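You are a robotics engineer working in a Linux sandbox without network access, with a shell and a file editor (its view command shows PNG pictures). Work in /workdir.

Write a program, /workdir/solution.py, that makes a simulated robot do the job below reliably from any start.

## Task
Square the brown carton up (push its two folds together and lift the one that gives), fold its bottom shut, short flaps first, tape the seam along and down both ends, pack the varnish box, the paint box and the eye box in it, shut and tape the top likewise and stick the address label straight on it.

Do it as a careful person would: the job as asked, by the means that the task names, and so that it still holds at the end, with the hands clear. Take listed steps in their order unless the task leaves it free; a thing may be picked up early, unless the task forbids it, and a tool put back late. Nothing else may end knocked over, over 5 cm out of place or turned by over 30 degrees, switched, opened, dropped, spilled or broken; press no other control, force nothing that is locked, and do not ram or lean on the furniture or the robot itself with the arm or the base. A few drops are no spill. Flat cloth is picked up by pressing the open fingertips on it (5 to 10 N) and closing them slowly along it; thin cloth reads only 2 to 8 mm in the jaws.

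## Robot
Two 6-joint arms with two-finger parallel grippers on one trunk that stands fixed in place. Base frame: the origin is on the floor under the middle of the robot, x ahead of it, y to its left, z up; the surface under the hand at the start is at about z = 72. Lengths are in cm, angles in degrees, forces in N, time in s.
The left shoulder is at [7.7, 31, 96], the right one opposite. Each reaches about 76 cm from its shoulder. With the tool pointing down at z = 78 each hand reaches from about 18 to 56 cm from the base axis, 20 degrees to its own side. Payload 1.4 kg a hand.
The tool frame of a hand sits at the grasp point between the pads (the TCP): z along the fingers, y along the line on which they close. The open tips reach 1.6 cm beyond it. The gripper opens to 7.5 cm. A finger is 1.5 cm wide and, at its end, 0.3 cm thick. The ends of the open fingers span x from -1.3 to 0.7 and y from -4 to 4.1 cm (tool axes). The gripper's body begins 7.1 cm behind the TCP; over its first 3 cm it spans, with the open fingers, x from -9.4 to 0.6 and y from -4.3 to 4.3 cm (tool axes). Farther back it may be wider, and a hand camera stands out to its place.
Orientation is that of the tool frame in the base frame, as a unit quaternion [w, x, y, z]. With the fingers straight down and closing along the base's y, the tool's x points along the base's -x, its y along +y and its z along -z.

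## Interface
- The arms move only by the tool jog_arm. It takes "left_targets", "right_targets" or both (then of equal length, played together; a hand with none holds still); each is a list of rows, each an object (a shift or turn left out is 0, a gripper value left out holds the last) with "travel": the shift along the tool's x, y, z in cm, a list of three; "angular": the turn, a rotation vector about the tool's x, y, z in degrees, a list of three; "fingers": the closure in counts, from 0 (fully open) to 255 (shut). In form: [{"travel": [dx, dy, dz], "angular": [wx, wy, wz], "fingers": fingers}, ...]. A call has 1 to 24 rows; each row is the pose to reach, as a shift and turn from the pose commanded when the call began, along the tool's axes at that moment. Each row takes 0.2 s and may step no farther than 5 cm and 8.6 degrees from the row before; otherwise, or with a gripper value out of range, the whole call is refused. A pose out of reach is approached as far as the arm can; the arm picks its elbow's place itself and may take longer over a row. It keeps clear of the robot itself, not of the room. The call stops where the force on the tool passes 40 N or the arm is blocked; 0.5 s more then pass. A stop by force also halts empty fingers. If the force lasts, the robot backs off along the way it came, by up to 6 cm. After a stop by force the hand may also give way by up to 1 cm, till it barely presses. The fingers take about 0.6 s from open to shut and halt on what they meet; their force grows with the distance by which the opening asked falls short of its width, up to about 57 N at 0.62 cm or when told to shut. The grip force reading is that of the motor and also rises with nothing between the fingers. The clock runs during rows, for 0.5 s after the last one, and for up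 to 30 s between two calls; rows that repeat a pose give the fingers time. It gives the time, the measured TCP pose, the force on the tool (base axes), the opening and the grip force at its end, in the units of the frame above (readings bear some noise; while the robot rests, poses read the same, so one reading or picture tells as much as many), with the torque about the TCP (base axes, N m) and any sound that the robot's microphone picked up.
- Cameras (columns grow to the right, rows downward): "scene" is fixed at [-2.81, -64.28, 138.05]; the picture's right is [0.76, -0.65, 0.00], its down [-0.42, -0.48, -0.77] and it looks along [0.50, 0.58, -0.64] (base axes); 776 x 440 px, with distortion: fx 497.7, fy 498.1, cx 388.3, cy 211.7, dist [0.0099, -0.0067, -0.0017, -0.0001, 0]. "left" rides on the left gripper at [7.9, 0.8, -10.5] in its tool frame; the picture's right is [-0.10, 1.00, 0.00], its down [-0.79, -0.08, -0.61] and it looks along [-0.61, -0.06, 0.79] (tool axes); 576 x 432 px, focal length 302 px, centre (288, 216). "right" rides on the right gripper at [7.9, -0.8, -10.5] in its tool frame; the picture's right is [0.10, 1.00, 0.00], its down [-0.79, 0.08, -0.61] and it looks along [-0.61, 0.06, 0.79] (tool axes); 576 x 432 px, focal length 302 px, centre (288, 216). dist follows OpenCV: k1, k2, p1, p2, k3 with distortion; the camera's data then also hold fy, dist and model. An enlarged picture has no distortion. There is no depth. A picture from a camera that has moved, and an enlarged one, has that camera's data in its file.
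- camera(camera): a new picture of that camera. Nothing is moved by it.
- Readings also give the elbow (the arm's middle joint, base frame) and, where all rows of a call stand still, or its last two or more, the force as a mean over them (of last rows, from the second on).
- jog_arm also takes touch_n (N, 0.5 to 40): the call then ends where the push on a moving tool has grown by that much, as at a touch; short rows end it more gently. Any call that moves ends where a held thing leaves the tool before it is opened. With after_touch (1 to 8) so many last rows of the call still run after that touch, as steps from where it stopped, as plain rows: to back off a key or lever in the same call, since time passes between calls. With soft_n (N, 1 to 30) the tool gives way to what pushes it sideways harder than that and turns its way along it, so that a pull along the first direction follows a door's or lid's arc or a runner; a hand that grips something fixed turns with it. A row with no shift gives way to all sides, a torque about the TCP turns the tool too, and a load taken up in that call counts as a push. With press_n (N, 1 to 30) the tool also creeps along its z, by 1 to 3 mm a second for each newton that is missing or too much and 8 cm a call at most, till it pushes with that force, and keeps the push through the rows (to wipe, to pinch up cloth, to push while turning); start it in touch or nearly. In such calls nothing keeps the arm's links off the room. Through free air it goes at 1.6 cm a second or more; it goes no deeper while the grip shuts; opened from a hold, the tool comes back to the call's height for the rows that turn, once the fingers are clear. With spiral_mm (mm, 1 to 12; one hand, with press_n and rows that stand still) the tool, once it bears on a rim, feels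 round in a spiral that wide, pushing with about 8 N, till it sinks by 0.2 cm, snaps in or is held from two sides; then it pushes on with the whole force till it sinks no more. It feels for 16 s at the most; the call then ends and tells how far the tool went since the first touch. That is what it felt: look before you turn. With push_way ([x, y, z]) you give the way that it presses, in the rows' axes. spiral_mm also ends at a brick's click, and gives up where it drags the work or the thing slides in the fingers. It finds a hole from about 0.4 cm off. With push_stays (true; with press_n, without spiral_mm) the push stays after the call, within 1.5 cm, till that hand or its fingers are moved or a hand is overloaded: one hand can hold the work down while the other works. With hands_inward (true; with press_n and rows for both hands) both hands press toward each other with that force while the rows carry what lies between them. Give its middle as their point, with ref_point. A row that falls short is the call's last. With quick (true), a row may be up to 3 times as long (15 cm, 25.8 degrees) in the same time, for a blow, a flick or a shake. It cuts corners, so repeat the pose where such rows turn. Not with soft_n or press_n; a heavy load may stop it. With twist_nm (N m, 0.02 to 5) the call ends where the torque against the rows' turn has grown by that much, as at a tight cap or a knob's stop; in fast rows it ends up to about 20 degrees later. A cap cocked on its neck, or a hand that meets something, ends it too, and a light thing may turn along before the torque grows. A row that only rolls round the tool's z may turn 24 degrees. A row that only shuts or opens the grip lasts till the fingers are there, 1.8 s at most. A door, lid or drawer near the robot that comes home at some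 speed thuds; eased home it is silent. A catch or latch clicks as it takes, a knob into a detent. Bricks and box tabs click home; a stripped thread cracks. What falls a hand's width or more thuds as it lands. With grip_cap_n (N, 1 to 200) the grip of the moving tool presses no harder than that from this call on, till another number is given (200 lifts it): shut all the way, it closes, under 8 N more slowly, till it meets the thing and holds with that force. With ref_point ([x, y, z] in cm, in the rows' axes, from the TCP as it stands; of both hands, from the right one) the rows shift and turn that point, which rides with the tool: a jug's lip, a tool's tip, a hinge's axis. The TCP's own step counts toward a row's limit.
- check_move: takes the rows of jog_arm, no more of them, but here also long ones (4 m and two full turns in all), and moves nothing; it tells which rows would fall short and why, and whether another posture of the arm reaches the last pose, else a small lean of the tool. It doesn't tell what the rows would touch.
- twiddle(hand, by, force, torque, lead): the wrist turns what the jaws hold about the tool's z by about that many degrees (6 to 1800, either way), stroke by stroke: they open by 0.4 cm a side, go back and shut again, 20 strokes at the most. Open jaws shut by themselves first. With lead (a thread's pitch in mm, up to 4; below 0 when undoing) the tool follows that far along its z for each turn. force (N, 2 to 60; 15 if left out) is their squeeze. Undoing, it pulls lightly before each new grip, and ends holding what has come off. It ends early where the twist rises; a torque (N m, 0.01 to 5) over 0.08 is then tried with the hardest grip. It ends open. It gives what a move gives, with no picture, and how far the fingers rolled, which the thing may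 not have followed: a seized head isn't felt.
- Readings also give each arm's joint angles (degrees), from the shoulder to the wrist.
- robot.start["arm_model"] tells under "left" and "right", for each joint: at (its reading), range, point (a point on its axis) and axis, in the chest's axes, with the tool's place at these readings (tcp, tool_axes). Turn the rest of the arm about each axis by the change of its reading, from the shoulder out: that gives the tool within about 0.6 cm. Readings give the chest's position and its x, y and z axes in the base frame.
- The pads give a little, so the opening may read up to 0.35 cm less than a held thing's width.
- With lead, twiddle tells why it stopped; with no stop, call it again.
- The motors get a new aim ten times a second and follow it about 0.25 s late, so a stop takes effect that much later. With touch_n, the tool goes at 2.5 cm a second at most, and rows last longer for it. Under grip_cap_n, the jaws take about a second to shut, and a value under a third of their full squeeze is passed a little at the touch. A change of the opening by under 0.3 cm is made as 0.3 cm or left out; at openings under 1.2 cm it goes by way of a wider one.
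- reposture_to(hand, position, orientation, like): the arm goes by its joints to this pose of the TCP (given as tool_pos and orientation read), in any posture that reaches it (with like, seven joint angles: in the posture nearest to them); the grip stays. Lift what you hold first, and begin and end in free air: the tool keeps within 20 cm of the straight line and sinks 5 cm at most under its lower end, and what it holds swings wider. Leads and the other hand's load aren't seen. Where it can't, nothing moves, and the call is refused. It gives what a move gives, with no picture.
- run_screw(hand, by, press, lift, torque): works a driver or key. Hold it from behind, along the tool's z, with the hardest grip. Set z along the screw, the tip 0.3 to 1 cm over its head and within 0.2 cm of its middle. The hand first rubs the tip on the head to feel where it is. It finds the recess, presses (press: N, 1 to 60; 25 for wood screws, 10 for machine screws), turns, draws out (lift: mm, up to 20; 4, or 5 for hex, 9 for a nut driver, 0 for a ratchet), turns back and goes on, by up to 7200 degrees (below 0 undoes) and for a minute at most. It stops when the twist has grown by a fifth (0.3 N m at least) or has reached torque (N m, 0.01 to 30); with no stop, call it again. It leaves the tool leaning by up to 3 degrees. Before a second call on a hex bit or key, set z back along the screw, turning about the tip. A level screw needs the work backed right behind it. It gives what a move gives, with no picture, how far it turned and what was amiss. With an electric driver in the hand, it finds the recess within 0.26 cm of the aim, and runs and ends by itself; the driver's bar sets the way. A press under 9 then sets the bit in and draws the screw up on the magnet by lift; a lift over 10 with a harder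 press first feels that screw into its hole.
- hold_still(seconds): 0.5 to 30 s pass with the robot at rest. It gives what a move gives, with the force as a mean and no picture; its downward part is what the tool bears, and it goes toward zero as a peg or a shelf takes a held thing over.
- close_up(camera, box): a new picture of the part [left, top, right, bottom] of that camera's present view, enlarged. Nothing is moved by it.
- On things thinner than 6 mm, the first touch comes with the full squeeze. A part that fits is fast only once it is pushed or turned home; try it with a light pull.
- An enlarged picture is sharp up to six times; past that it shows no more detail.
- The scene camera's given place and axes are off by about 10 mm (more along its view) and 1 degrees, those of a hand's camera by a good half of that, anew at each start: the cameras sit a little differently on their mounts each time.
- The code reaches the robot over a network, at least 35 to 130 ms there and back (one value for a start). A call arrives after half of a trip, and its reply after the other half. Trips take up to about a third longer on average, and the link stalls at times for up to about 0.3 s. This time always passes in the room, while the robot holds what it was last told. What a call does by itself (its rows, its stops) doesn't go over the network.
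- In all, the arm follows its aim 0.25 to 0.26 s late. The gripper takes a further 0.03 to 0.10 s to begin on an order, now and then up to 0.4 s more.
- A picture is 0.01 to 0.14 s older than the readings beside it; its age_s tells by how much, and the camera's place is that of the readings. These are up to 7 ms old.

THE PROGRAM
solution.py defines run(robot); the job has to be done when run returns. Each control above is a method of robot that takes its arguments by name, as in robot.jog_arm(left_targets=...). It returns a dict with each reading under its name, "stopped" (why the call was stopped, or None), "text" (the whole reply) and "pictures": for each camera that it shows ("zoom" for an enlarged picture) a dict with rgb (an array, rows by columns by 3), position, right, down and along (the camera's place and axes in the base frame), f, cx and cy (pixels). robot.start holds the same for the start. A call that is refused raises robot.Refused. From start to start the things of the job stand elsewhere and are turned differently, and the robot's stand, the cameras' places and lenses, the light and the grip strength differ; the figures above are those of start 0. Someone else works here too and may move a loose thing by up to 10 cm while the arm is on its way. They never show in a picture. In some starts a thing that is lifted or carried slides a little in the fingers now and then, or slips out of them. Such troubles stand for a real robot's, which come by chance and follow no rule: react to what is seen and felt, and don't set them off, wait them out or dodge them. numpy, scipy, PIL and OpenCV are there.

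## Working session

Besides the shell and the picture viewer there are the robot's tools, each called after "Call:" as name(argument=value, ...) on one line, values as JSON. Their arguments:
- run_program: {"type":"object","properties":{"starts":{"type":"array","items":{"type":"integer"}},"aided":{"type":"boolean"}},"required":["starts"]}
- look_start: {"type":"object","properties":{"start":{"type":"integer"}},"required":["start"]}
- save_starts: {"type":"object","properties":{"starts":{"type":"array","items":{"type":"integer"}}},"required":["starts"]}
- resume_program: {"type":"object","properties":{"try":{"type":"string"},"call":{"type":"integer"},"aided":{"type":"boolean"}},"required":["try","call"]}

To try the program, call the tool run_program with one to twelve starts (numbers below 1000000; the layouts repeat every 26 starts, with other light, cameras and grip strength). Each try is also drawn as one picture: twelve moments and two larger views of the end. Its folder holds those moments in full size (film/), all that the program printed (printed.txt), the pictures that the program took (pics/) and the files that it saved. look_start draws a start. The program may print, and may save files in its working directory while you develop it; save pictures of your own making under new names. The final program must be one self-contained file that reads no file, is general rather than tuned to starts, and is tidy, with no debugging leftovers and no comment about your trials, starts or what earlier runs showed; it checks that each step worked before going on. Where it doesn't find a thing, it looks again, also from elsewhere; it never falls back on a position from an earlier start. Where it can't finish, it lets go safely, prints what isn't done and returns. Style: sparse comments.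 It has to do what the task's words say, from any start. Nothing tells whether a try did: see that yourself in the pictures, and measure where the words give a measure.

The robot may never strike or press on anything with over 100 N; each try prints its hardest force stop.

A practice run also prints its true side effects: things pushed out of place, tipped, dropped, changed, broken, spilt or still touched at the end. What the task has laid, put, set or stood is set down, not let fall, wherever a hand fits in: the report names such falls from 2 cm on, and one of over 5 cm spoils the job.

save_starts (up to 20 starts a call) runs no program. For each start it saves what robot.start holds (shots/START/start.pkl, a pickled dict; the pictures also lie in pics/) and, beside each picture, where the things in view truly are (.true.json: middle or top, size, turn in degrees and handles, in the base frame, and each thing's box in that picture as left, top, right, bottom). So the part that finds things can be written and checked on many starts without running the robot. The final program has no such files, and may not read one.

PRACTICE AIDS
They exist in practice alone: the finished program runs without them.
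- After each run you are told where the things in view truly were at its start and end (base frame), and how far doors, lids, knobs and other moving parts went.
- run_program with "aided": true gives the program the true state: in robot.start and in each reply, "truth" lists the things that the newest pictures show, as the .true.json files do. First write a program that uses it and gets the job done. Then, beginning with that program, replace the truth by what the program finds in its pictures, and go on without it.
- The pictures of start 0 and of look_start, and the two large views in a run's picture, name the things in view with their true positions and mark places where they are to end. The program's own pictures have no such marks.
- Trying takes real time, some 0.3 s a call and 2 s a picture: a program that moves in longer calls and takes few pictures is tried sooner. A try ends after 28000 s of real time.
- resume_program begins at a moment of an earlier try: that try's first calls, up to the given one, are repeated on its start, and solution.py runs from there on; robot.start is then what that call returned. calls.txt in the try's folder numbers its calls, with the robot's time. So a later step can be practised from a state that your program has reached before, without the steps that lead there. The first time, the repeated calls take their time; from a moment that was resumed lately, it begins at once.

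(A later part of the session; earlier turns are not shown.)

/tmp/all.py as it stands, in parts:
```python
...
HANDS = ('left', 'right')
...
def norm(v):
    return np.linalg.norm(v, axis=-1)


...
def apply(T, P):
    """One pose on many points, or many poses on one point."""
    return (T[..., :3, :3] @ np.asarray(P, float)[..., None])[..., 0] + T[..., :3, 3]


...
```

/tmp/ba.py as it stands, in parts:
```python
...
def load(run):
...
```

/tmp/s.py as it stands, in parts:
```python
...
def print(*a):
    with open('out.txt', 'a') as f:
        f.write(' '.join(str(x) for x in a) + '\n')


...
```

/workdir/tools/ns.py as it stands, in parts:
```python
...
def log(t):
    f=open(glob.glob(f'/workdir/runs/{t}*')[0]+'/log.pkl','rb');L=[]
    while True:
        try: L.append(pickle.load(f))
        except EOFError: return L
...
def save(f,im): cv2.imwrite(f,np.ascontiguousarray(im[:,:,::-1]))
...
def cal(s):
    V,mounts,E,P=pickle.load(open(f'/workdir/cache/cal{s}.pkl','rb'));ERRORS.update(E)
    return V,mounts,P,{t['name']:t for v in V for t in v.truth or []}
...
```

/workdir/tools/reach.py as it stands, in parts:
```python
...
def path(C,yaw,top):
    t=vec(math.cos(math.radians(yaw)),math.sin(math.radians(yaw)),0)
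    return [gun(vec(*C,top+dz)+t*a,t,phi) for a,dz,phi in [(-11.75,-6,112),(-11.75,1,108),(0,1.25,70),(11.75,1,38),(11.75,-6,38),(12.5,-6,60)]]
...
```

View /workdir/start0/pics/000_scene.png

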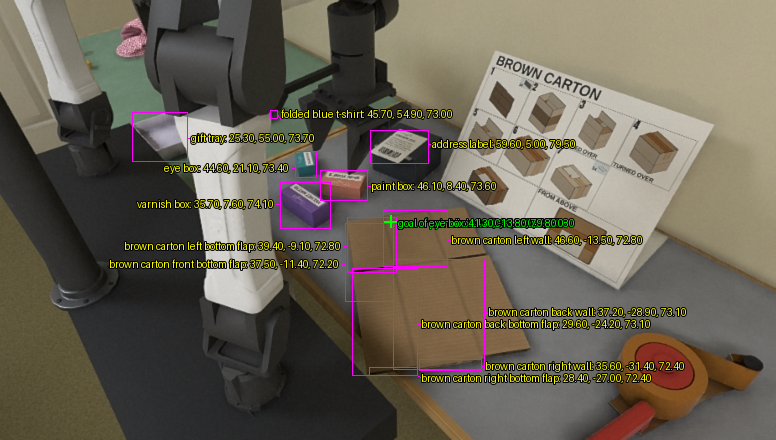

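```bash
cd /workdir; for r in 030_start30 031_start30 032_start30; do echo "=== $r"; awk '/^def true_tube/{f=1} f' runs/$r/solution.py | awk '/^def flaps/{g=1} g' | tail -n +7 | grep -v "^$" | tail -42; cat runs/$r/out.txt | cut -c1-160 | tail -14; done
```

```text
=== 030_start30
    g.show('gave')
    yl, yr = here(L)[1], here(R)[1]
    y0 = yr + 15 * cos(15)
    def corner(a, r=15):
        return y0 - r * cos(a), zr - 0.5 + r * sin(a)
    for a, f in [(22, 14), (35, 10), (50, 8), (65, 6), (80, 5), (92, 4), (104, 4)]:
        g.line(dict(left=left(yl, zl), right=right(*corner(a))), F(f, f * a / 70), step=1.5); g.show(a, ['right']); flaps(g, a, cam='right')
    g.line(dict(left=left(yl + 5, zl + 12), right=right(*corner(108))), dict(right=-8 * Z), step=2); flaps(g, 'left off')
    g.line(dict(left=left(yl + 14, zl + 20), right=right(*corner(120))), dict(right=-8 * Z), step=2); flaps(g, 120)
    g.line(dict(right=right(*corner(135))), dict(right=-8 * Z), step=1.5, rest=2); flaps(g, 135); g.show('', ['right'])
    g.line(dict(right=right(*corner(115, 15.5))), step=1.5); flaps(g)
    g.line(dict(right=right(*corner(100, 20))), step=1.5)
    L.point = R.point = TIP
    return flaps(g)
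def hold_pose(C, hd, h, pitch, out):
    s = SIDE[h]
    R = rot(Z, hd) @ rot(Y, pitch - 90) @ rot(X, -s * (40 if s > 0 else 48)) @ DOWN @ rot(Z, 0 if s > 0 else 90)
    return tip_at(C + rot(Z, hd) @ Y * s * (11.1 + out), R)
def quarter(g, C, hd, lx, lz, bias, f):
    n = rot(Z, hd) @ Y
    def A(a, out, up=0):
        mid = vec(C[0], C[1], 72 + up + lz * cos(a) + lx * sin(a))
        off = rot(Z, hd) @ rot(Y, a) @ bias / 2
        return {h: hold_pose(mid - SIDE[h] * off, hd, h, 14 + a if h == 'right' else 60 + a / 3, out) for h in HANDS}
    g.swing({h: hold_pose(vec(C[0], C[1], 72 + 2 * lz + 6), hd, h, 60, 5) for h in HANDS}, gaps=dict(left=0, right=7.5))
    g.line(A(0, 2.5), rest=1); g.show('by')
    g.line(A(0, -1.0), step=1, rest=1); g.show('touch'); flaps(g)
    d = {h: n * (n @ (g.arms[h].tip - apply(A(0, 0)[h], TIP))) for h in HANDS}
    B = lambda a, up: {h: shifted(T, d[h]) for h, T in A(a, 0, up).items()}
    F = {h: -SIDE[h] * n * f + 0.6 * Z for h in HANDS}
    g.line(B(0, 0), F, rest=1); g.show('hold'); flaps(g)
    g.line(B(0, 3), F, step=1, rest=1); g.show('lift'); flaps(g)
    for a0 in range(0, 90, 15):
        P = [B(a, 3) for a in np.arange(a0 + 3, a0 + 16, 3)]
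        g.follow({h: [(p[h], F[h]) for p in P] for h in HANDS}); flaps(g, a0 + 15); g.show()
    g.line(B(90, -0.7), F, step=1, rest=1); flaps(g)
    g.line(B(90, -0.3), rest=1)
    g.line(A(90, 3.5), step=1); flaps(g)
@guarded
def run(g):
    K, th = square(g, true_flat(g))
    quarter(g, apply(K, vec(0, -7.5 * cos(max(th, 80)), 0))[:2], heading(K[:3, 0]), 12.6, 7.8, 0 * Z, 7)
11 22 r [ 37.74 -35.42  79.06] err [-0.06 -0.2  -0.28] [-0.2 -0.3  0.1] felt [-0.1 13.8 -3.3] gap 1.36
12 22 C [ 39.1 -13.6  79.9] hd -1 top [ 1.   -0.01 -0.  ] roll 0 th 22.3 
13 35 r [ 37.81 -34.09  81.75] err [ 0.01 -0.49 -0.58] [-1.5 -0.5  0.8] felt [-0.  10.3 -2.8] gap 1.32
14 35 C [ 39.2 -13.6  79.9] hd -0 top [ 1.   -0.01 -0.  ] roll 0 th 34.5 
15 50 r [ 37.95 -31.52  84.75] err [ 0.15 -0.56 -0.46] [-1.9 -0.7  0.3] felt [-0.3  8.7 -4.1] gap 1.28
16 50 C [ 39.2 -13.7  79.9] hd 0 top [1. 0. 0.] roll 0 th 50.9 
17 65 r [ 38.   -27.72  87.06] err [ 0.2  -0.07 -0.26] [-0.7 -0.3  0.4] felt [-0.1  5.9 -4.3] gap 1.28
18 65 C [ 39.2 -13.8  79.9] hd -0 top [ 1. -0. -0.] roll 0 th 70.0 
19 80 r [ 37.92 -23.5   88.01] err [ 0.12  0.42 -0.49] [ 0.2 -0.3  0.8] felt [-0.5  2.8 -2.3] gap 1.24
20 80 C [ 39.2 -14.   80. ] hd -0 top [ 1. -0.  0.] roll 1 th 88.1 
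21 92 r [ 37.19 -21.44  87.87] err [-0.61 -0.65 -0.84] [-1.8  1.6  0.3] felt [ 0.8  4.4 -2.8] gap 1.28
22 92 C [ 38.8 -14.7  80.1] hd -2 top [ 1.   -0.04  0.02] roll 1 th 98.7 Tl=5
23 104 r [ 37.3  -19.23  86.79] err [-0.5  -1.55 -1.49] [-4.2  1.   0.3] felt [ 0.3  5.8 -2. ] gap 1.28
24 104 C [ 37.6 -18.6  81.4] hd -6 top [ 0.99 -0.1   0.03] roll 2 th 125.0 
=== 031_start30
    n = unit(K[:3, 1] * (1, 1, 0))
    T0, T1 = R.at, L.aim
    arm = lambda a: 15 * (-n * cos(a) + Z * sin(a))
    at = lambda a, r=1: shifted(T0, arm(a) * r - arm(th))
    F = lambda a: dict(right=-arm(a) * 0.7 + np.cross(arm(a), K[:3, 0]) * 0.2)
    g.line(dict(right=at(th)), F(th))
    g.line(dict(left=shifted(T1, 1.5 * n + 7 * Z)))
    g.line(dict(left=shifted(T1, 12 * n + 22 * Z - 5 * X) @ pose(vec(0, 0, 0), rot(Y, 10))))
    for a in (100, 112, 124, 137):
        g.line(dict(right=at(a)), F(a) if a < 115 else dict(right=-9 * Z), step=1.2); flaps(g, a)
    g.line(dict(right=at(115, 1.02)), step=1.5)
    g.line(dict(right=at(98, 1.3)), step=1.5)
    L.point = R.point = TIP
    return flaps(g)
def hold_pose(C, hd, h, pitch, out):
    s = SIDE[h]
    R = rot(Z, hd) @ rot(Y, pitch - 90) @ rot(X, -s * (40 if s > 0 else 48)) @ DOWN @ rot(Z, 0 if s > 0 else 90)
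    return tip_at(C + rot(Z, hd) @ Y * s * (11.1 + out), R)
def quarter(g, C, hd, lx, lz, bias, f):
    n = rot(Z, hd) @ Y
    def A(a, out, up=0):
        mid = vec(C[0], C[1], 72 + up + lz * cos(a) + lx * sin(a))
        off = rot(Z, hd) @ rot(Y, a) @ bias / 2
        return {h: hold_pose(mid - SIDE[h] * off, hd, h, 14 + a if h == 'right' else 60 + a / 3, out) for h in HANDS}
    g.swing({h: hold_pose(vec(C[0], C[1], 72 + 2 * lz + 6), hd, h, 60, 5) for h in HANDS}, gaps=dict(left=0, right=7.5))
    g.line(A(0, 2.5), rest=1); g.show('by')
    g.line(A(0, -1.0), step=1, rest=1); g.show('touch'); flaps(g)
    d = {h: n * (n @ (g.arms[h].tip - apply(A(0, 0)[h], TIP))) for h in HANDS}
    B = lambda a, up: {h: shifted(T, d[h]) for h, T in A(a, 0, up).items()}
    F = {h: -SIDE[h] * n * f + 0.6 * Z for h in HANDS}
    g.line(B(0, 0), F, rest=1); g.show('hold'); flaps(g)
    g.line(B(0, 3), F, step=1, rest=1); g.show('lift'); flaps(g)
    for a0 in range(0, 90, 15):
        P = [B(a, 3) for a in np.arange(a0 + 3, a0 + 16, 3)]
        g.follow({h: [(p[h], F[h]) for p in P] for h in HANDS}); flaps(g, a0 + 15); g.show()
    g.line(B(90, -0.7), F, step=1, rest=1); flaps(g)
    g.line(B(90, -0.3), rest=1)
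    g.line(A(90, 3.5), step=1); flaps(g)
@guarded
def run(g):
    K, th = over_bend(g)
    quarter(g, apply(K, vec(0, -7.5 * cos(max(th, 80)), 0))[:2], heading(K[:3, 0]), 12.6, 7.8, 0 * Z, 7)
49 45 C [ 37.6 -13.   79.9] hd -13 top [ 0.97 -0.22  0.  ] roll 0 th 78.6 
49  l [39.02 -7.42 91.83] err [ 0.13 -2.76  2.41] [-6.4 -2.8 -2.6] felt [-0.7  0.2  0.3] gap 0.0
49  r [ 38.12 -24.42  90.48] err [-0.72  1.69  1.05] [4.5 1.1 1.7] felt [-0.3 -0.2 -0.1] gap 7.48
51 60 C [ 37.6 -13.1  79.9] hd -13 top [ 0.97 -0.22 -0.  ] roll 0 th 78.2 
51  l [38.74 -7.5  92.1 ] err [-0.15 -2.84  2.29] [-6.2 -2.7 -2.6] felt [-0.6  0.5  0.5] gap 0.0
51  r [ 38.39 -24.44  91.07] err [-0.45  1.67  1.26] [4.6 1.4 1. ] felt [ 0.4  0.4 -0.6] gap 7.48
53 75 C [ 37.6 -13.1  79.9] hd -13 top [ 0.97 -0.22 -0.  ] roll 0 th 78.2 
53  l [38.8  -7.45 91.45] err [-0.09 -2.79  2.26] [-6.3 -2.1 -2.3] felt [-0.2  0.3  0.1] gap 0.0
53  r [ 38.6  -24.48  90.49] err [-0.24  1.63  1.31] [4.4 1.4 0.3] felt [ 0.2  0.6 -0.7] gap 7.48
55 90 C [ 37.6 -13.   79.9] hd -13 top [ 0.97 -0.23 -0.  ] roll -0 th 78.0 
55  l [38.87 -7.41 89.67] err [-0.02 -2.75  2.07] [-5.9 -2.2 -2.2] felt [-0.2  0.2  0.4] gap 0.0
55  r [ 38.88 -24.44  89.01] err [0.04 1.67 1.41] [ 4.3  1.2 -0.4] felt [-0.   0.5 -0.9] gap 7.48
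57  C [ 38.1 -13.2  80.2] hd -13 top [ 0.97 -0.22 -0.07] roll 0 th 74.5 Tb=12 Tf=4
60  C [ 37.  -12.3  79.9] hd -10 top [ 0.98 -0.17  0.  ] roll 0 th 44.5 Tb=2
=== 032_start30
    return K, th
def trial(g, name, opened, f, wait=0, bias=0, p0=dict(left=20, right=14), rate=dict(left=0.9, right=1)):
    K, th = flaps(g, name)
    th = 80 if DRY else th
    if abs(K[2, 0]) > 0.1 or th < 60:
        return
    C, hd, lx, lz = apply(K, vec(0, -7.5 * cos(th) * (not opened), 0)), heading(K[:3, 0]), 12.6, 7.8
    n = rot(Z, hd) @ Y
    def hp(C, h, pitch, out):
        s = SIDE[h]
        R = rot(Z, hd) @ rot(Y, pitch - 90) @ rot(X, -s * (48 if h in opened else 40)) @ DOWN @ rot(Z, -s * 90 if h in opened else 0)
        return tip_at(C + n * s * (11.1 + out), R)
    def A(a, out, up=0):
        mid = vec(C[0], C[1], 72 + up + lz * cos(a) + lx * sin(a))
        off = rot(Z, hd) @ rot(Y, a) @ Z * bias / 2
        return {h: hp(mid - SIDE[h] * off, h, p0[h] + a * rate[h], out) for h in HANDS}
    g.swing({h: hp(vec(C[0], C[1], 90), h, 55, 5) for h in HANDS}, gaps={h: 7.5 * (h in opened) for h in HANDS})
    g.line(A(0, 3))
    g.line(A(0, -1.0), step=1, rest=1)
    d = {h: n * (n @ (g.arms[h].tip - apply(A(0, 0)[h], TIP))) for h in HANDS}
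    B = lambda a, up: {h: shifted(T, d[h]) for h, T in A(a, 0, up).items()}
    F = {h: -SIDE[h] * n * f + 0.6 * Z for h in HANDS}
    g.line(B(0, 0), F, rest=1)
    g.line(B(0, 3), F, step=1, rest=1); flaps(g, 'lift')
    if wait:
        g.call('hold_still', seconds=wait); flaps(g, 'waited')
    def go(a0, a1):
        P = [B(a, 3) for a in np.linspace(a0, a1, int(abs(a1 - a0) / 2.5) + 1)[1:]]
        g.follow({h: [(p[h], F[h]) for p in P] for h in HANDS})
    for a in range(10, 91, 10):
        go(a - 10, a); K, th = flaps(g, a); print('      ', g.left.felt().round(1), g.right.felt().round(1), inverse('right', g.right.at)[0].round())
        if abs(K[2, 1]) > 0.25 and not DRY:
            g.line({h: shifted(T, n * SIDE[h] * 5) for h, T in B(a, 0).items()}, step=1)
            return
    go(90, 0); flaps(g, 'back')
    g.line(B(0, -0.3), F, step=1); g.line(B(0, 0)); g.line(A(0, 4))
@guarded
def run(g):
    trial(g, 'closed', [], 7, bias=0.7, p0=dict(left=20, right=21), rate=dict(left=0.9, right=0.9))
    trial(g, 'wait', ['right'], 7, wait=6, p0=dict(left=60, right=14), rate=dict(left=0.33, right=1))
    trial(g, 'hard', ['right'], 14, p0=dict(left=20, right=14))
58 80 C [ 38.8 -17.7  88.2] hd -7 top [ 0.33  0.05 -0.94] roll 6 th 105.2 
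       [-0.6 -5.6  1. ] [-0.   5.4 -0.1] [-12.  34.  88.  71.  50. -15.]
60 90 C [ 38.8 -17.7  86.9] hd -7 top [ 0.22  0.07 -0.97] roll 5 th 105.2 
       [-0.6 -5.7  1. ] [-0.2  5.8 -0.5] [-11.  43.  79.  79.  51. -14.]
63 back C [ 38.6 -17.7  83.2] hd -1 top [ 1.   -0.02  0.  ] roll 3 th 105.3 
67 wait C [ 39.3 -17.   79.9] hd -1 top [ 1.   -0.02  0.  ] roll -0 th 78.7 
74 lift C [ 38.7 -16.7  83. ] hd -6 top [ 0.99 -0.11  0.01] roll 1 th 92.9 
76 waited C [ 38.7 -16.8  83.1] hd -7 top [ 0.99 -0.12  0.01] roll 2 th 93.1 
78 10 C [ 39.1 -17.   85.2] hd -7 top [ 0.98 -0.11 -0.16] roll 1 th 92.7 
       [-1.9 -5.1  1.8] [-0.3  6.3 -1. ] [-29.  32. 144. -31.  18.  55.]
80 20 C [ 36.8 -19.6  83.4] hd -13 top [ 0.98 -0.21 -0.02] roll 22 th 112.8 
       [-0.2 -4.4  0.5] [0.3 2.7 0.6] [-27.  25. 138.  -3.  22.  50.]
82 hard C [ 37.5 -16.6  81.2] hd -12 top [ 0.98 -0.2  -0.03] roll 7 th 71.4 Bf=2
HALT the right hand cannot reach [ 34. -30.  80.] [-38.  60. 156. -94.  18.  69.] [('run', 430), ('trial', 406), ('line', 240), ('follow', 294)]
```

```bash
cd /workdir; cat runs/030_start30/out.txt | cut -c1-170 | head -40;  cat runs/030_start36/out.txt | cut -c1-170 | head -40; python3 - <<'E'
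import pickle,numpy as np,math
L=pickle.load(open('cache/layouts.pkl','rb'))
for k,(f,e) in sorted(L.items()):
    print(k,'e',e,' '.join('%s(%.0f,%.0f,%.0f)'%(n[:4],T[0,3],T[1,3],math.degrees(math.atan2(T[1,0],T[0,0]))) for n,T in f.items()))
E
```

```text
3 table l [37.59 -2.07 72.51] err [-0.21 -0.07  1.21] [-0.6  1.   0. ] felt [ 0.8 -3.2 -5.7] gap 0.28
3 table r [ 37.75 -41.99  74.22] err [-0.05  0.51  2.22] [ 1.9  0.2 -0.7] felt [ 0.3  1.8 -8.1] gap 1.2
4 touch l [37.52 -2.38 72.45] err [-0.28  3.62  0.54] [5.6 3.2 1.4] felt [  0.9 -10.9 -11. ] gap 0.36
4 touch r [ 37.83 -38.04  73.53] err [ 0.03 -0.04 -0.2 ] [ 0.2 -0.1 -0.1] felt [-0.1 -0.4  0.6] gap 1.24
8 16 C [ 38.9 -12.7  81. ] hd -2 top [ 1.   -0.03  0.01] roll -6 th 2.4 
10 18 C [ 38.8 -13.6  79.9] hd -2 top [ 1.   -0.04  0.01] roll 0 th 18.2 
10 gave l [38.16 -4.13 72.87] err [ 0.36 -1.75  0.36] [-3.2 -1.7 -0.5] felt [ -0.8 -13.3  -3.8] gap 0.16
10 gave r [ 37.06 -35.8   78.44] err [-0.74  2.24  1.21] [ 4.9  2.9 -0.6] felt [ 0.5 15.2 -2.1] gap 1.36
11 22 r [ 37.74 -35.42  79.06] err [-0.06 -0.2  -0.28] [-0.2 -0.3  0.1] felt [-0.1 13.8 -3.3] gap 1.36
12 22 C [ 39.1 -13.6  79.9] hd -1 top [ 1.   -0.01 -0.  ] roll 0 th 22.3 
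13 35 r [ 37.81 -34.09  81.75] err [ 0.01 -0.49 -0.58] [-1.5 -0.5  0.8] felt [-0.  10.3 -2.8] gap 1.32
14 35 C [ 39.2 -13.6  79.9] hd -0 top [ 1.   -0.01 -0.  ] roll 0 th 34.5 
15 50 r [ 37.95 -31.52  84.75] err [ 0.15 -0.56 -0.46] [-1.9 -0.7  0.3] felt [-0.3  8.7 -4.1] gap 1.28
16 50 C [ 39.2 -13.7  79.9] hd 0 top [1. 0. 0.] roll 0 th 50.9 
17 65 r [ 38.   -27.72  87.06] err [ 0.2  -0.07 -0.26] [-0.7 -0.3  0.4] felt [-0.1  5.9 -4.3] gap 1.28
18 65 C [ 39.2 -13.8  79.9] hd -0 top [ 1. -0. -0.] roll 0 th 70.0 
19 80 r [ 37.92 -23.5   88.01] err [ 0.12  0.42 -0.49] [ 0.2 -0.3  0.8] felt [-0.5  2.8 -2.3] gap 1.24
20 80 C [ 39.2 -14.   80. ] hd -0 top [ 1. -0.  0.] roll 1 th 88.1 
21 92 r [ 37.19 -21.44  87.87] err [-0.61 -0.65 -0.84] [-1.8  1.6  0.3] felt [ 0.8  4.4 -2.8] gap 1.28
22 92 C [ 38.8 -14.7  80.1] hd -2 top [ 1.   -0.04  0.02] roll 1 th 98.7 Tl=5
23 104 r [ 37.3  -19.23  86.79] err [-0.5  -1.55 -1.49] [-4.2  1.   0.3] felt [ 0.3  5.8 -2. ] gap 1.28
24 104 C [ 37.6 -18.6  81.4] hd -6 top [ 0.99 -0.1   0.03] roll 2 th 125.0 
3 table l [39.04 -1.39 72.11] err [-0.09 -0.06  0.81] [-0.1  0.5  0.4] felt [ 0.4 -2.1 -3.4] gap 0.25
3 table r [ 37.61 -41.82  73.16] err [-0.11 -0.02  1.16] [-0.1  0.2 -0. ] felt [ 0.5  1.9 -4.5] gap 1.2
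4 touch l [39.42 -4.01 72.17] err [0.43 1.32 0.66] [1.4 1.2 1.2] felt [ 0.4 -5.1 -5.8] gap 0.23
4 touch r [ 38.49 -39.13  73.1 ] err [ 0.61 -1.82  0.44] [-2.7 -1.8 -0.6] felt [ 0.1  4.2 -4.3] gap 1.2
8 16 C [ 39.5 -14.   79.9] hd -4 top [ 1.   -0.07 -0.  ] roll 0 th 16.2 
8 gave l [39.38 -4.32 72.34] err [ 0.34 -0.33  0.23] [-0.6 -0.9 -0.1] felt [ -0.9 -15.7  -6.9] gap 0.16
8 gave r [ 37.51 -38.2   76.99] err [-0.31  0.91  0.83] [1.8 1.7 0.2] felt [ 1.4 15.8 -2.8] gap 1.15
9 22 r [ 37.46 -37.8   77.88] err [-0.41 -0.17 -0.4 ] [0.  0.7 0.4] felt [ 1.  13.7 -3.1] gap 1.1
10 22 C [ 39.4 -14.   79.9] hd -4 top [ 1.   -0.07 -0.  ] roll 0 th 19.8 
11 35 r [ 37.68 -36.56  80.51] err [-0.24 -0.55 -0.75] [-1.4  0.1  0.9] felt [ 0.7 10.2 -2.3] gap 1.15
12 35 C [ 39.5 -14.   79.9] hd -3 top [ 1.   -0.06 -0.  ] roll 0 th 31.6 
13 50 r [ 37.85 -34.04  83.72] err [-0.17 -0.67 -0.43] [-1.8  0.4  0.6] felt [ 0.9  9.2 -4.9] gap 1.17
14 50 C [ 39.5 -14.1  80. ] hd -3 top [ 1.   -0.06 -0.  ] roll 1 th 47.8 
15 65 r [ 38.15 -30.15  86.38] err [ 0.02 -0.08  0.13] [0.  0.1 0.2] felt [ 0.5  6.5 -6.5] gap 1.22
16 65 C [ 39.5 -14.2  80. ] hd -3 top [ 1.   -0.06 -0.  ] roll 1 th 67.4 
17 80 r [ 38.37 -25.49  87.63] err [0.11 0.84 0.2 ] [ 1.7 -0.1 -0. ] felt [-0.3  2.8 -4.8] gap 1.22
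18 80 C [ 39.5 -14.3  80.1] hd -3 top [ 1.   -0.06 -0.  ] roll 1 th 87.0 
19 92 r [ 38.42 -22.99  87.65] err [0.05 0.22 0.01] [ 1.2  0.1 -0.2] felt [-0.1  2.8 -5. ] gap 1.22
20 92 C [ 39.5 -14.5  80.1] hd -4 top [ 1.   -0.06 -0.  ] roll 1 th 97.1 
21 104 r [ 38.14 -20.83  86.34] err [-0.34 -0.73 -0.87] [-2.6  0.3  0.3] felt [ 0.1  4.7 -3. ] gap 1.2
22 104 C [ 39.  -17.6  80.5] hd -4 top [ 1.   -0.08  0.  ] roll 4 th 119.2 
0 e 24.0 flat(45,-16,-32) labe(62,6,13) varn(36,8,95) pain(46,8,126) eye (45,21,63) tape(46,-52,0) leaf(74,-25,2)
1 e 19 flat(34,-15,0) leaf(64,-26,-2) labe(60,9,22) varn(47,15,96) pain(28,20,-146) eye (33,1,19) tape(49,-57,7)
2 e 34.0 flat(51,-21,20) labe(56,2,-14) varn(42,8,-131) pain(56,20,82) eye (45,21,25) tape(56,-56,7) leaf(82,-25,0)
3 e 29.0 flat(43,-12,12) labe(67,18,-1) varn(52,24,-13) pain(54,10,-84) eye (62,6,-154) tape(51,-53,0) leaf(83,-21,-2)
4 e 24 flat(39,-14,0) leaf(69,-22,0) labe(53,12,0) varn(31,29,90) pain(27,3,-145) eye (27,20,-170) tape(46,-56,0)
5 e 24.0 flat(44,-30,-2) labe(58,2,0) varn(30,1,90) pain(43,-7,-99) eye (49,13,163) tape(46,-63,1) leaf(77,-28,5)
6 e 29.0 flat(45,-24,1) labe(62,10,-1) varn(46,13,144) pain(33,14,-100) eye (40,-3,-171) tape(51,-66,0) leaf(78,-30,4)
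7 e 34.0 flat(50,-19,2) labe(63,10,-29) varn(41,2,-89) pain(59,25,-7) eye (47,12,164) tape(63,-52,3) leaf(83,-23,3)
8 e 24.0 flat(44,-20,0) labe(58,7,0) varn(32,3,-90) pain(48,7,90) eye (31,16,61) tape(46,-62,0) leaf(75,-30,-0)
9 e 29 flat(49,-9,-32) labe(54,12,-18) varn(36,30,-94) pain(42,12,-89) eye (49,27,93) tape(51,-45,0) leaf(79,-8,-1)
10 e 24 flat(40,-14,-2) labe(51,27,-12) varn(31,16,-85) pain(51,12,73) eye (42,13,-93) tape(47,-49,6) leaf(71,-9,-4)
11 e 24 flat(36,-22,12) labe(55,4,14) varn(30,-3,-179) pain(36,22,-175) eye (43,-0,-81) tape(46,-59,-8) leaf(68,-27,-3)
12 e 29 flat(43,-22,1) labe(63,7,0) varn(36,11,140) pain(40,-2,-154) eye (38,23,108) tape(50,-58,12) leaf(80,-25,1)
13 e 24 flat(36,-6,10) leaf(68,-15,1) labe(60,16,11) varn(32,23,-7) pain(39,13,85) eye (44,27,-158) tape(60,-51,-11)
14 e 24 flat(40,-0,-8) labe(53,22,0) varn(27,18,-90) pain(36,18,-90) eye (38,28,-127) tape(46,-42,0) leaf(70,-13,0)
15 e 34.0 flat(47,-17,1) labe(70,9,-29) varn(41,2,-89) pain(55,10,170) eye (45,22,-134) tape(56,-59,0) leaf(78,-25,-9)
16 e 29.0 flat(46,-15,-2) labe(67,15,-17) varn(44,14,21) pain(42,5,4) eye (38,29,-117) tape(51,-57,0) leaf(82,-19,-1)
17 e 29 flat(44,-22,1) labe(56,5,-10) varn(30,-3,-49) pain(42,-3,-49) eye (33,15,-34) tape(48,-65,36) leaf(73,-27,-1)
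18 e 24 flat(37,-6,25) labe(52,30,32) varn(31,13,88) pain(45,14,138) eye (32,32,112) tape(46,-44,0) leaf(71,-15,0)
19 e 29 flat(43,-10,7) labe(62,14,35) varn(45,23,-121) pain(43,9,11) eye (33,12,169) tape(62,-57,-10) leaf(81,-26,-7)
20 e 29 flat(43,-10,13) labe(70,14,12) varn(40,21,-48) pain(59,31,-127) eye (49,9,-17) tape(51,-51,0) leaf(79,-18,1)
21 e 24 flat(39,-10,0) labe(53,17,0) varn(43,30,-133) pain(47,6,173) eye (29,29,164) tape(46,-52,0) leaf(76,-14,-0)
22 e 34 flat(46,-10,2) labe(69,16,-12) varn(47,16,124) pain(56,16,98) eye (49,32,-75) tape(52,-54,7) leaf(81,-21,-8)
23 e 34 flat(48,-1,-4) labe(61,21,-15) varn(48,22,-103) pain(54,37,-104) eye (40,36,145) tape(55,-38,22) leaf(82,-1,5)
24 e 29.0 flat(43,-13,25) labe(63,16,18) varn(47,13,-133) pain(36,21,-94) eye (47,27,14) tape(51,-51,0) leaf(84,-26,-6)
25 e 24 flat(39,-20,0) labe(53,7,0) varn(28,-2,-62) pain(38,-1,-148) eye (38,21,71) tape(46,-62,0) leaf(69,-27,0)
```

```bash
cd /workdir; cat runs/032_start30/out.txt | cut -c1-150 | grep -v "^  " | head -24; cat runs/031_start30/out.txt | cut -c1-150 | head -8; grep -n "" runs/033_start30/calls.txt | sed -n 1,3p | cut -c1-200; python3 - <<'E'
import json,glob
for t in json.load(open('/workdir/shots/0/pics/000_scene.true.json'))['things']: print({k:v for k,v in t.items() if k!='box'})
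E
```

```text
36 closed C [ 38.9 -14.4  79.9] hd -0 top [ 1. -0.  0.] roll -0 th 78.2 
42 lift C [ 38.4 -17.6  83.1] hd -1 top [ 1.   -0.02 -0.02] roll 2 th 105.0 
44 10 C [ 38.8 -17.6  85.4] hd -1 top [ 0.99 -0.01 -0.17] roll 2 th 105.0 
46 20 C [ 38.8 -17.7  87. ] hd -1 top [ 0.94 -0.01 -0.33] roll 3 th 105.0 
48 30 C [ 38.8 -17.7  88.3] hd -2 top [ 0.87 -0.   -0.49] roll 4 th 105.0 
50 40 C [ 38.9 -17.7  89.2] hd -4 top [ 0.79  0.   -0.62] roll 5 th 105.0 
52 50 C [ 38.8 -17.7  89.6] hd -4 top [ 0.68  0.01 -0.73] roll 5 th 105.0 
54 60 C [ 38.9 -17.8  89.6] hd -5 top [ 0.57  0.02 -0.82] roll 5 th 105.0 
56 70 C [ 38.8 -17.7  89.1] hd -6 top [ 0.45  0.04 -0.89] roll 5 th 105.1 
58 80 C [ 38.8 -17.7  88.2] hd -7 top [ 0.33  0.05 -0.94] roll 6 th 105.2 
60 90 C [ 38.8 -17.7  86.9] hd -7 top [ 0.22  0.07 -0.97] roll 5 th 105.2 
63 back C [ 38.6 -17.7  83.2] hd -1 top [ 1.   -0.02  0.  ] roll 3 th 105.3 
67 wait C [ 39.3 -17.   79.9] hd -1 top [ 1.   -0.02  0.  ] roll -0 th 78.7 
74 lift C [ 38.7 -16.7  83. ] hd -6 top [ 0.99 -0.11  0.01] roll 1 th 92.9 
76 waited C [ 38.7 -16.8  83.1] hd -7 top [ 0.99 -0.12  0.01] roll 2 th 93.1 
78 10 C [ 39.1 -17.   85.2] hd -7 top [ 0.98 -0.11 -0.16] roll 1 th 92.7 
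80 20 C [ 36.8 -19.6  83.4] hd -13 top [ 0.98 -0.21 -0.02] roll 22 th 112.8 
82 hard C [ 37.5 -16.6  81.2] hd -12 top [ 0.98 -0.2  -0.03] roll 7 th 71.4 Bf=2
HALT the right hand cannot reach [ 34. -30.  80.] [-38.  60. 156. -94.  18.  69.] [('run', 430), ('trial', 406), ('line', 240), ('follow', 294)]
21  C [ 39.2 -14.   80. ] hd -0 top [ 1. -0.  0.] roll 1 th 88.2 
26 100 C [ 39.1 -13.8  79.9] hd 0 top [ 1.  0. -0.] roll 0 th 100.8 
28 112 C [ 39.1 -13.8  79.9] hd 0 top [ 1.  0. -0.] roll -0 th 114.1 
30 124 C [ 39.1 -13.9  79.9] hd 0 top [1. 0. 0.] roll 0 th 127.3 
32 137 C [ 39.  -14.6  79.9] hd 1 top [ 1.    0.01 -0.  ] roll -0 th 135.0 
35  C [ 38.9 -14.4  79.9] hd -0 top [ 1. -0. -0.] roll -0 th 78.2 
37 by l [38.94 -2.02 79.67] err [ 0.05  0.05 -0.13] [-0.   0.3 -0. ] felt [0.1 0.4 0.4] gap 0.0
37 by r [ 38.69 -29.22  79.56] err [-0.14  0.05 -0.24] [ 0.   0.7 -0.1] felt [2.5 0.5 1.8] gap 7.48
1:1 3.2 s jog_arm
2:2 4.8 s jog_arm
3:3 6.2 s jog_arm
{'name': 'brown carton', 'centre': [45.1, -16.1, 72.2], 'size': [21.0, 10.1, 0.4], 'yaw': -122.0, 'tilt': 0, 'foot_top_z': [72.0, 72.3]}
{'name': 'varnish box', 'centre': [35.7, 7.6, 74.1], 'size': [10.5, 4.3, 4.3], 'yaw': 95.0, 'tilt': 0, 'foot_top_z': [72.0, 76.3]}
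{'name': 'brown carton inside', 'top': [41.3, -13.8, 79.8], 'size': [19.8, 13.8], 'yaw': -122.0}
{'name': 'paint box', 'centre': [46.1, 8.4, 73.6], 'size': [9.0, 5.0, 3.2], 'yaw': 126.0, 'tilt': 0, 'foot_top_z': [72.0, 75.2]}
{'name': 'eye box', 'centre': [44.6, 21.1, 73.4], 'size': [6.2, 4.0, 2.8], 'yaw': 63.0, 'tilt': 0, 'foot_top_z': [72.0, 74.8]}
{'name': 'address label', 'centre': [59.6, 5.0, 79.5], 'size': [7.6, 11.4, 0.0], 'yaw': -77.0, 'tilt': 0, 'foot_top_z': [79.4, 79.6]}
{'name': 'brown carton back bottom flap', 'centre': [29.6, -24.2, 73.1], 'handles': [[25.3, -25.6, 73.1]], 'moves': 'turns', 'axis': [-0.52, -0.85, 0.0], 'pivot': [32.9, -26.2, 73.1], 'now': 0.0, 'shut_open': [90.0, 0.0]}
{'name': 'brown carton front bottom flap', 'centre': [37.5, -11.4, 72.2], 'handles': [[36.7, -7.0, 72.2]], 'moves': 'turns', 'axis': [0.52, 0.85, 0.0], 'pivot': [40.7, -13.4, 72.2], 'now': 0.0, 'shut_open': [90.0, 0.0]}
{'name': 'brown carton left bottom flap', 'centre': [39.4, -9.1, 72.8], 'handles': [[35.6, -9.6, 72.9]], 'moves': 'turns', 'axis': [-0.52, -0.85, 0.03], 'pivot': [42.7, -11.1, 72.8], 'now': 0.0, 'shut_open': [90.0, 0.0]}
{'name': 'gift tray', 'centre': [25.3, 55.0, 73.7], 'size': [17.0, 11.0, 3.5], 'yaw': -90.0, 'tilt': 0, 'foot_top_z': [72.0, 75.5]}
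{'name': 'brown carton right bottom flap', 'centre': [28.4, -27.0, 72.4], 'handles': [[27.1, -23.4, 72.4]], 'moves': 'turns', 'axis': [0.52, 0.85, -0.03], 'pivot': [31.7, -29.0, 72.4], 'now': -0.0, 'shut_open': [90.0, 0.0]}
{'name': 'brown carton back wall', 'centre': [37.2, -28.9, 73.1], 'moves': 'turns', 'axis': [-0.85, 0.52, 0.0], 'pivot': [31.7, -37.8, 72.9], 'now': 178.0, 'shut_open': [90.0, 0.0]}
{'name': 'brown carton left wall', 'centre': [46.6, -13.5, 72.8], 'moves': 'turns', 'axis': [-0.85, 0.52, 0.0], 'pivot': [42.7, -19.9, 72.9], 'now': 2.0, 'shut_open': [90.0, 0.0]}
{'name': 'brown carton right wall', 'centre': [35.6, -31.4, 72.4], 'moves': 'turns', 'axis': [-0.85, 0.52, 0.0], 'pivot': [39.6, -25.0, 72.3], 'now': 2.0, 'shut_open': [90.0, 0.0]}
{'name': 'folded yellow t-shirt', 'centre': [46.5, 54.5, 75.0], 'size': [16.3, 17.8, 2.0], 'yaw': -89.0, 'tilt': 0, 'foot_top_z': [73.8, 76.2]}
{'name': 'folded blue t-shirt', 'centre': [45.7, 54.9, 73.0], 'size': [16.3, 17.8, 2.0], 'yaw': -91.0, 'tilt': 0, 'foot_top_z': [71.8, 74.2]}
```

```bash
cd /workdir; cat > /tmp/a.py <<'E'
import sys; sys.path.insert(0,'/workdir/tools')
from ns import *
V,mounts,P,T=cal(26)
v=[v for v in V if v.camera=='scene']
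print(len(v),[x.rgb.shape for x in v])
save('/tmp/m.png',cv2.resize(v[2].rgb,None,fx=1.6,fy=1.6))
E
python3 /tmp/a.py
```

```text
1 [(440, 776, 3)]Traceback (most recent call last):
  File "/tmp/a.py", line 6, in <module>
    save('/tmp/m.png',cv2.resize(v[2].rgb,None,fx=1.6,fy=1.6))
                                 ~^^^
IndexError: list index out of range
```

```bash
cd /workdir; ls -t /tmp/*.py | head; for f in $(grep -l levelling /tmp/*.py | grep -v all.py); do echo "== $f"; cat $f; done; cat > /tmp/a.py <<'E'
import sys; sys.path.insert(0,'/workdir/tools')
from ns import *
for r in ('030_start30','030_start36','030_start51'):
    print(r)
    for e in log(r)[:13]:
        if e['pics']: continue
        A=e['arms'];P={h:apply(A[h]['at'],A[h]['point']) for h in HANDS};Q={h:apply(A[h]['aim'],A[h]['point']) for h in HANDS}
        print(e['n'],A['right']['force'].round(),'d %.2f'%norm(P['left']-P['right']),P['left'],P['right'],'dz %.1f'%(P['right'][2]-Q['right'][2]))
E
python3 /tmp/a.py; cat runs/030_start51/out.txt | cut -c1-120 | sed -n 5,9p
```

```text
/tmp/all.py
/tmp/a.py
/tmp/b3.py
/tmp/ba.py
/tmp/b2.py
/tmp/a_kin_old.py
/tmp/s.py
/tmp/tab.py
030_start30
1 [0. 0. 0.] d 40.74 [37.76 -1.96 83.93] [ 37.8  -42.65  85.88] dz -0.1
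2 [0. 0. 0.] d 40.51 [37.62 -2.05 73.84] [ 37.64 -42.54  74.91] dz -0.1
3 [0. 0. 0.] d 39.95 [37.59 -2.07 72.51] [ 37.75 -41.99  74.22] dz 2.2
4 [0. 0. 0.] d 35.68 [37.52 -2.38 72.45] [ 37.83 -38.04  73.53] dz -0.2
5 [ 0. 12. -2.] d 32.70 [38.18 -3.97 72.83] [ 37.43 -36.63  74.25] dz 0.0
6 [ 0. 14.  0.] d 32.73 [38.17 -4.03 72.85] [ 37.16 -36.34  77.95] dz 0.7
7 [ 0. 16.  0.] d 32.60 [38.17 -4.09 72.85] [ 37.19 -36.25  78.1 ] dz 0.9
9 [ 0. 18.  0.] d 32.18 [38.16 -4.13 72.87] [ 37.06 -35.8   78.44] dz 1.2
11 [ 0. 14. -4.] d 31.91 [38.12 -4.15 72.71] [ 37.74 -35.42  79.06] dz -0.3
13 [ 0. 10. -5.] d 31.38 [38.12 -4.05 72.66] [ 37.81 -34.09  81.75] dz -0.6
030_start36
1 [0. 0. 0.] d 40.41 [39.56 -1.55 84.23] [ 38.02 -41.9   85.94] dz -0.1
2 [0. 0. 0.] d 40.46 [39.07 -1.36 73.96] [ 37.52 -41.78  74.91] dz -0.1
3 [0. 0. 0.] d 40.47 [39.04 -1.39 72.11] [ 37.61 -41.82  73.16] dz 1.2
4 [0. 0. 0.] d 35.14 [39.42 -4.01 72.17] [ 38.49 -39.13  73.1 ] dz 0.4
5 [ 0. 12. -2.] d 34.70 [39.43 -4.21 72.31] [ 38.34 -38.88  73.22] dz 0.1
6 [ 0. 14.  0.] d 34.60 [39.38 -4.28 72.34] [ 37.72 -38.6   76.4 ] dz 0.2
7 [ 1. 16.  0.] d 34.24 [39.38 -4.32 72.34] [ 37.51 -38.2   76.99] dz 0.8
9 [ 0. 14. -4.] d 34.01 [39.37 -4.31 72.26] [ 37.46 -37.8   77.88] dz -0.4
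11 [ 0. 10. -5.] d 33.46 [39.35 -4.2  72.2 ] [ 37.68 -36.56  80.51] dz -0.7
13 [ 0.  8. -6.] d 32.07 [39.37 -4.14 72.22] [ 37.85 -34.04  83.72] dz -0.4
030_start51
1 [0. 0. 0.] d 40.10 [38.04 -7.51 84.53] [ 37.86 -47.59  85.92] dz -0.1
2 [0. 0. 0.] d 39.99 [38.   -7.63 74.5 ] [ 37.8  -47.62  74.82] dz -0.2
3 [0. 0. 0.] d 38.43 [38.82 -8.69 73.19] [ 37.8  -47.1   73.35] dz 1.3
4 [0. 0. 0.] d 34.95 [38.65 -9.88 72.95] [ 38.37 -44.83  73.13] dz 0.3
5 [ 0. 12. -2.] d 34.50 [ 38.74 -10.13  73.17] [ 38.11 -44.63  73.1 ] dz -0.2
6 [ 0. 14.  0.] d 33.94 [ 38.67 -10.14  73.16] [ 37.16 -43.83  76.94] dz 0.6
7 [ 0. 16.  0.] d 33.78 [ 38.67 -10.18  73.17] [ 37.04 -43.68  77.19] dz 0.8
9 [ 0. 14. -4.] d 33.39 [ 38.57 -10.15  73.04] [ 36.98 -43.05  78.52] dz 0.1
11 [ 0. 10. -5.] d 32.77 [ 38.55 -10.04  73.01] [ 37.35 -41.79  81.05] dz -0.4
13 [ 0.  8. -6.] d 31.25 [ 38.55 -10.02  73.01] [ 37.57 -39.27  83.96] dz -0.4
8 16 C [ 38.6 -18.9  79.9] hd -2 top [ 1.   -0.04 -0.  ] roll 0 th 17.8 
8 gave l [ 38.67 -10.18  73.17] err [ 0.87 -0.3  -0.02] [-0.5 -2.3  0.3] felt [ -1.3 -14.8  -5.4] gap 0.12
8 gave r [ 37.04 -43.68  77.19] err [-0.76  1.15  0.84] [ 2.1  2.8 -0.1] felt [ 1.1 15.4 -2.1] gap 1.22
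9 22 r [ 36.98 -43.05  78.52] err [-0.82  0.05  0.06] [ 0.8  1.9 -0.4] felt [ 1.1 14.  -4.8] gap 1.2
10 22 C [ 38.7 -18.9  79.9] hd -3 top [ 1.   -0.05 -0.  ] roll 0 th 23.5 
```

```bash
cd /workdir; awk '/^def run/{f=1} f' runs/041_start30/solution.py | tail -22; cat runs/041_start30/out.txt | grep -v "^   " | sed "s/top //; s/\[ *-*0\.[0-9]* *-*0\.[0-9]* *-*1\. *\] roll -*0//; s/\[ */[/g; s/  */ /g" | cut -c1-150; cat runs/054_start30/out.txt | grep -v "^   " | sed "s/top //; s/\[ *-*0\.[0-9]* *-*0\.[0-9]* *-*1\. *\] roll -*0//; s/\[ */[/g; s/  */ /g" | cut -c1-150
```

```text
def run(g):
    L, R = g.left, g.right
    A = dict(near=0, far=0, left=0, right=0)
    avoid = [block(flat(69.2, -22, 0, 85.3), (19.3, 42, 26.5))]
    B = box_frame(g, 'free')
    for hand, name, end, rest in (('right', 'right', 120, 65), ('left', 'left', 120, 65), ('right', 'far', 90, 45)):
        holder = HANDS[hand == 'left']
        plan = plan_fold(hand, B, 17.6, name, A, end, avoid)
        back = plan_back(holder, B, 17.6, OPPOSITE[name], A, avoid + swept(hand, plan[0][1::2]))
        g.travel(hand, PARK[hand], avoid + carton_blocks(B, 17.6, A))
        g.arms[holder].point = END
        g.travel(holder, back[0], avoid + carton_blocks(B, 17.6, A), gap=0)
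        g.line({holder: back[1]}, step=1)
        fold(g, hand, plan, B, 17.6, name, A, avoid)
        A[name] = rest
        g.line({holder: back[0]})
        B = box_frame(g, 'after')
67 free C [39.9 -15.6 84.6] hd -12 th 91.3 
fold right right score 2.6 flank 41 back -10 z [0. 0. -1.] [0. 0. -1.] x [-0.17 -0.98 0. ]
back left left score 0.0 [-0. -0.95 -0.31] [0.94 0.11 -0.33]
75 15/15 n=4.0 C [40.1 -15.3 84.6] hd -11 th 89.9 Br=16
78 45/45 n=3.5 C [40.2 -15.3 84.6] hd -11 th 89.7 Br=46
81 75/75 n=3.5 C [40.2 -15.3 84.6] hd -11 th 89.7 Br=74
84 105/105 n=3.5 C [40.2 -15.3 84.6] hd -11 th 89.7 Br=105
90 after C [39.9 -15. 84.6] hd -10 th 87.7 Br=62
fold left left score 16.1 flank 29 back -34 z [0.14 -0.24 -0.96] [-0. -0.41 -0.91] x [0.19 0.96 -0.21]
back right right score 0.0 [0.32 0.56 -0.77] [-0.26 0.83 0.49]
99 20/15 n=4.0 C [40.1 -14.7 84.6] hd -10 th 87.1 Bl=17 Br=62
102 35/45 n=3.8 C [40. -14.9 84.6] hd -10 th 87.1 Bl=32 Br=62
105 55/55 n=5.6 C [40. -14.9 84.6] hd -10 th 87.1 Bl=51 Br=62
108 75/90 n=4.4 C [40. -15. 84.6] hd -10 th 87.3 Bl=76 Br=62
111 75/90 n=7.4 C [40. -15. 84.6] hd -10 th 87.3 Bl=78 Br=62
114 100/95 n=9.8 C [39.9 -15. 84.6] hd -10 th 87.4 Bl=114 Br=62
120 after C [41.3 -7.9 84.6] hd -9 th 87.4 Bl=64 Br=62
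fold far right score 2.5 flank 43 back -10 z [0.53 0. -0.85] [0.53 0. -0.85] x [-0.8 0.34 -0.5 ]
back near left score 11.9 [0.72 0.41 -0.56] [0.56 0.12 0.82]
128 5/15 n=5.0 C [41.7 -8.3 84.8] hd -10 th 90.0 Bb=6 Bl=64 Br=62
131 5/20 n=7.4 C [41.7 -8.3 84.8] hd -10 th 90.0 Bb=6 Bl=64 Br=62
137 after C [39.9 -7.7 84.7] hd -6 th 87.9 Bb=2 Bl=64 Br=62
121 free C [41.3 -7.9 84.6] hd -9 th 87.4 Bl=64 Br=62
carry left 0.0007861317662504323 [-0.12 -0.71 -0.69] [-0.45 -0.58 0.68]
carry right 0.0007861317662504323 [0.12 0.71 -0.69] [-0.83 -0.31 -0.46]
130 moved C [40.5 -11.8 84.6] hd 10 th 86.9 Bl=64 Br=62
135 4 C [40.6 -11.8 84.6] hd 10 th 87.0 Bl=64 Br=64
135 palm r [42.65 -11.59 93.41] err [-0.06 -0.14 -0.19] [-0.4 0.3 0.1] felt [0.2 0.3 -0.7] gap 0.0
137 2.5 C [40.6 -11.9 84.6] hd 10 th 87.3 Bl=64 Br=78
137 palm r [42.56 -11.64 91.53] err [-0.15 -0.18 -0.57] [-0.6 1. 0. ] felt [0.4 -0.3 -1.7] gap 0.0
139 1 C [40.6 -11.9 84.6] hd 10 th 87.4 Bl=80 Br=95
139 palm r [42.48 -11.8 89.53] err [-0.23 -0.35 -1.07] [-1.5 1.5 -0.1] felt [0.2 -0.4 -3.2] gap 0.0
141 0 C [40.7 -11.9 84.6] hd 9 th 87.4 Bl=94 Br=106
141 palm r [42.46 -11.93 88.16] err [-0.25 -0.48 -1.44] [-2.3 1.4 -0.3] felt [-0.4 -0.7 -4.8] gap 0.0
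143 slid C [40.9 -12.6 84.6] hd 10 th 87.4 Bl=94 Br=106
143 palm r [42.94 -12.82 88.22] err [-0.02 0.11 -1.18] [-2.7 0.4 0.5] felt [-0.5 -1.1 -7. ] gap 0.0
fold near left score 4.1 flank 45 back -39 z [0.37 -0.64 -0.67] [0.37 -0.64 -0.67] x [-0.79 -0.59 0.13]
149 20/15 n=4.5 C [41.4 -12.6 84.6] hd 9 th 88.0 Bf=15 Bl=95 Br=107 Tb=3
151 35/35 n=3.6 C [41.5 -12.7 84.6] hd 8 th 88.6 Bf=32 Bl=95 Br=107 Tb=4
153 35/45 n=3.5 C [41.8 -13.1 84.6] hd 7 th 88.9 Bf=32 Bl=96 Br=107 Tb=4
155 35/45 n=4.4 C [41.8 -13.1 84.6] hd 7 th 88.9 Bf=32 Bl=96 Br=107 Tb=4
157 40/45 n=5.3 C [41.9 -13.1 84.6] hd 7 th 89.0 Bf=32 Bl=96 Br=107 Tb=4
161 lifted C [44.2 -13.2 84.6] hd 0 th 89.4 Bf=23 Bl=84 Br=82
back far right score 33.2 [0. 0. -1.] [-0.17 0.98 0. ]
164 backed C [43.7 -13.2 84.6] hd 0 th 89.3 Bb=18 Bf=26 Bl=85 Br=82 Tf=2
166 50/60 n=4.5 C [43.5 -13.2 84.6] hd -0 th 89.3 Bb=19 Bf=29 Bl=85 Br=83 Tf=3
168 50/65 n=5.4 C [43.4 -13.2 84.6] hd -0 th 89.1 Bb=20 Bf=35 Bl=86 Br=84 Tf=4
170 60/65 n=6.9 C [42.8 -13.2 84.6] hd -0 th 88.9 Bb=22 Bf=47 Bl=88 Br=86 Tf=8
172 65/75 n=7.2 C [42.3 -13.2 84.6] hd -0 th 88.7 Bb=20 Bf=62 Bl=88 Br=87 Tf=11
174 80/80 n=8.1 C [41.9 -13.2 84.5] hd -0 th 88.5 Bb=18 Bf=76 Bl=89 Br=88 Tf=14
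176 90/90 n=7.8 C [41.3 -12.9 84.6] hd -1 th 88.1 Bb=14 Bf=90 Bl=90 Br=90 Tf=14
181 done C [40.5 -12.9 84.6] hd 2 th 88.0 Bb=8 Bf=45 Bl=88 Br=84 Tf=2
```

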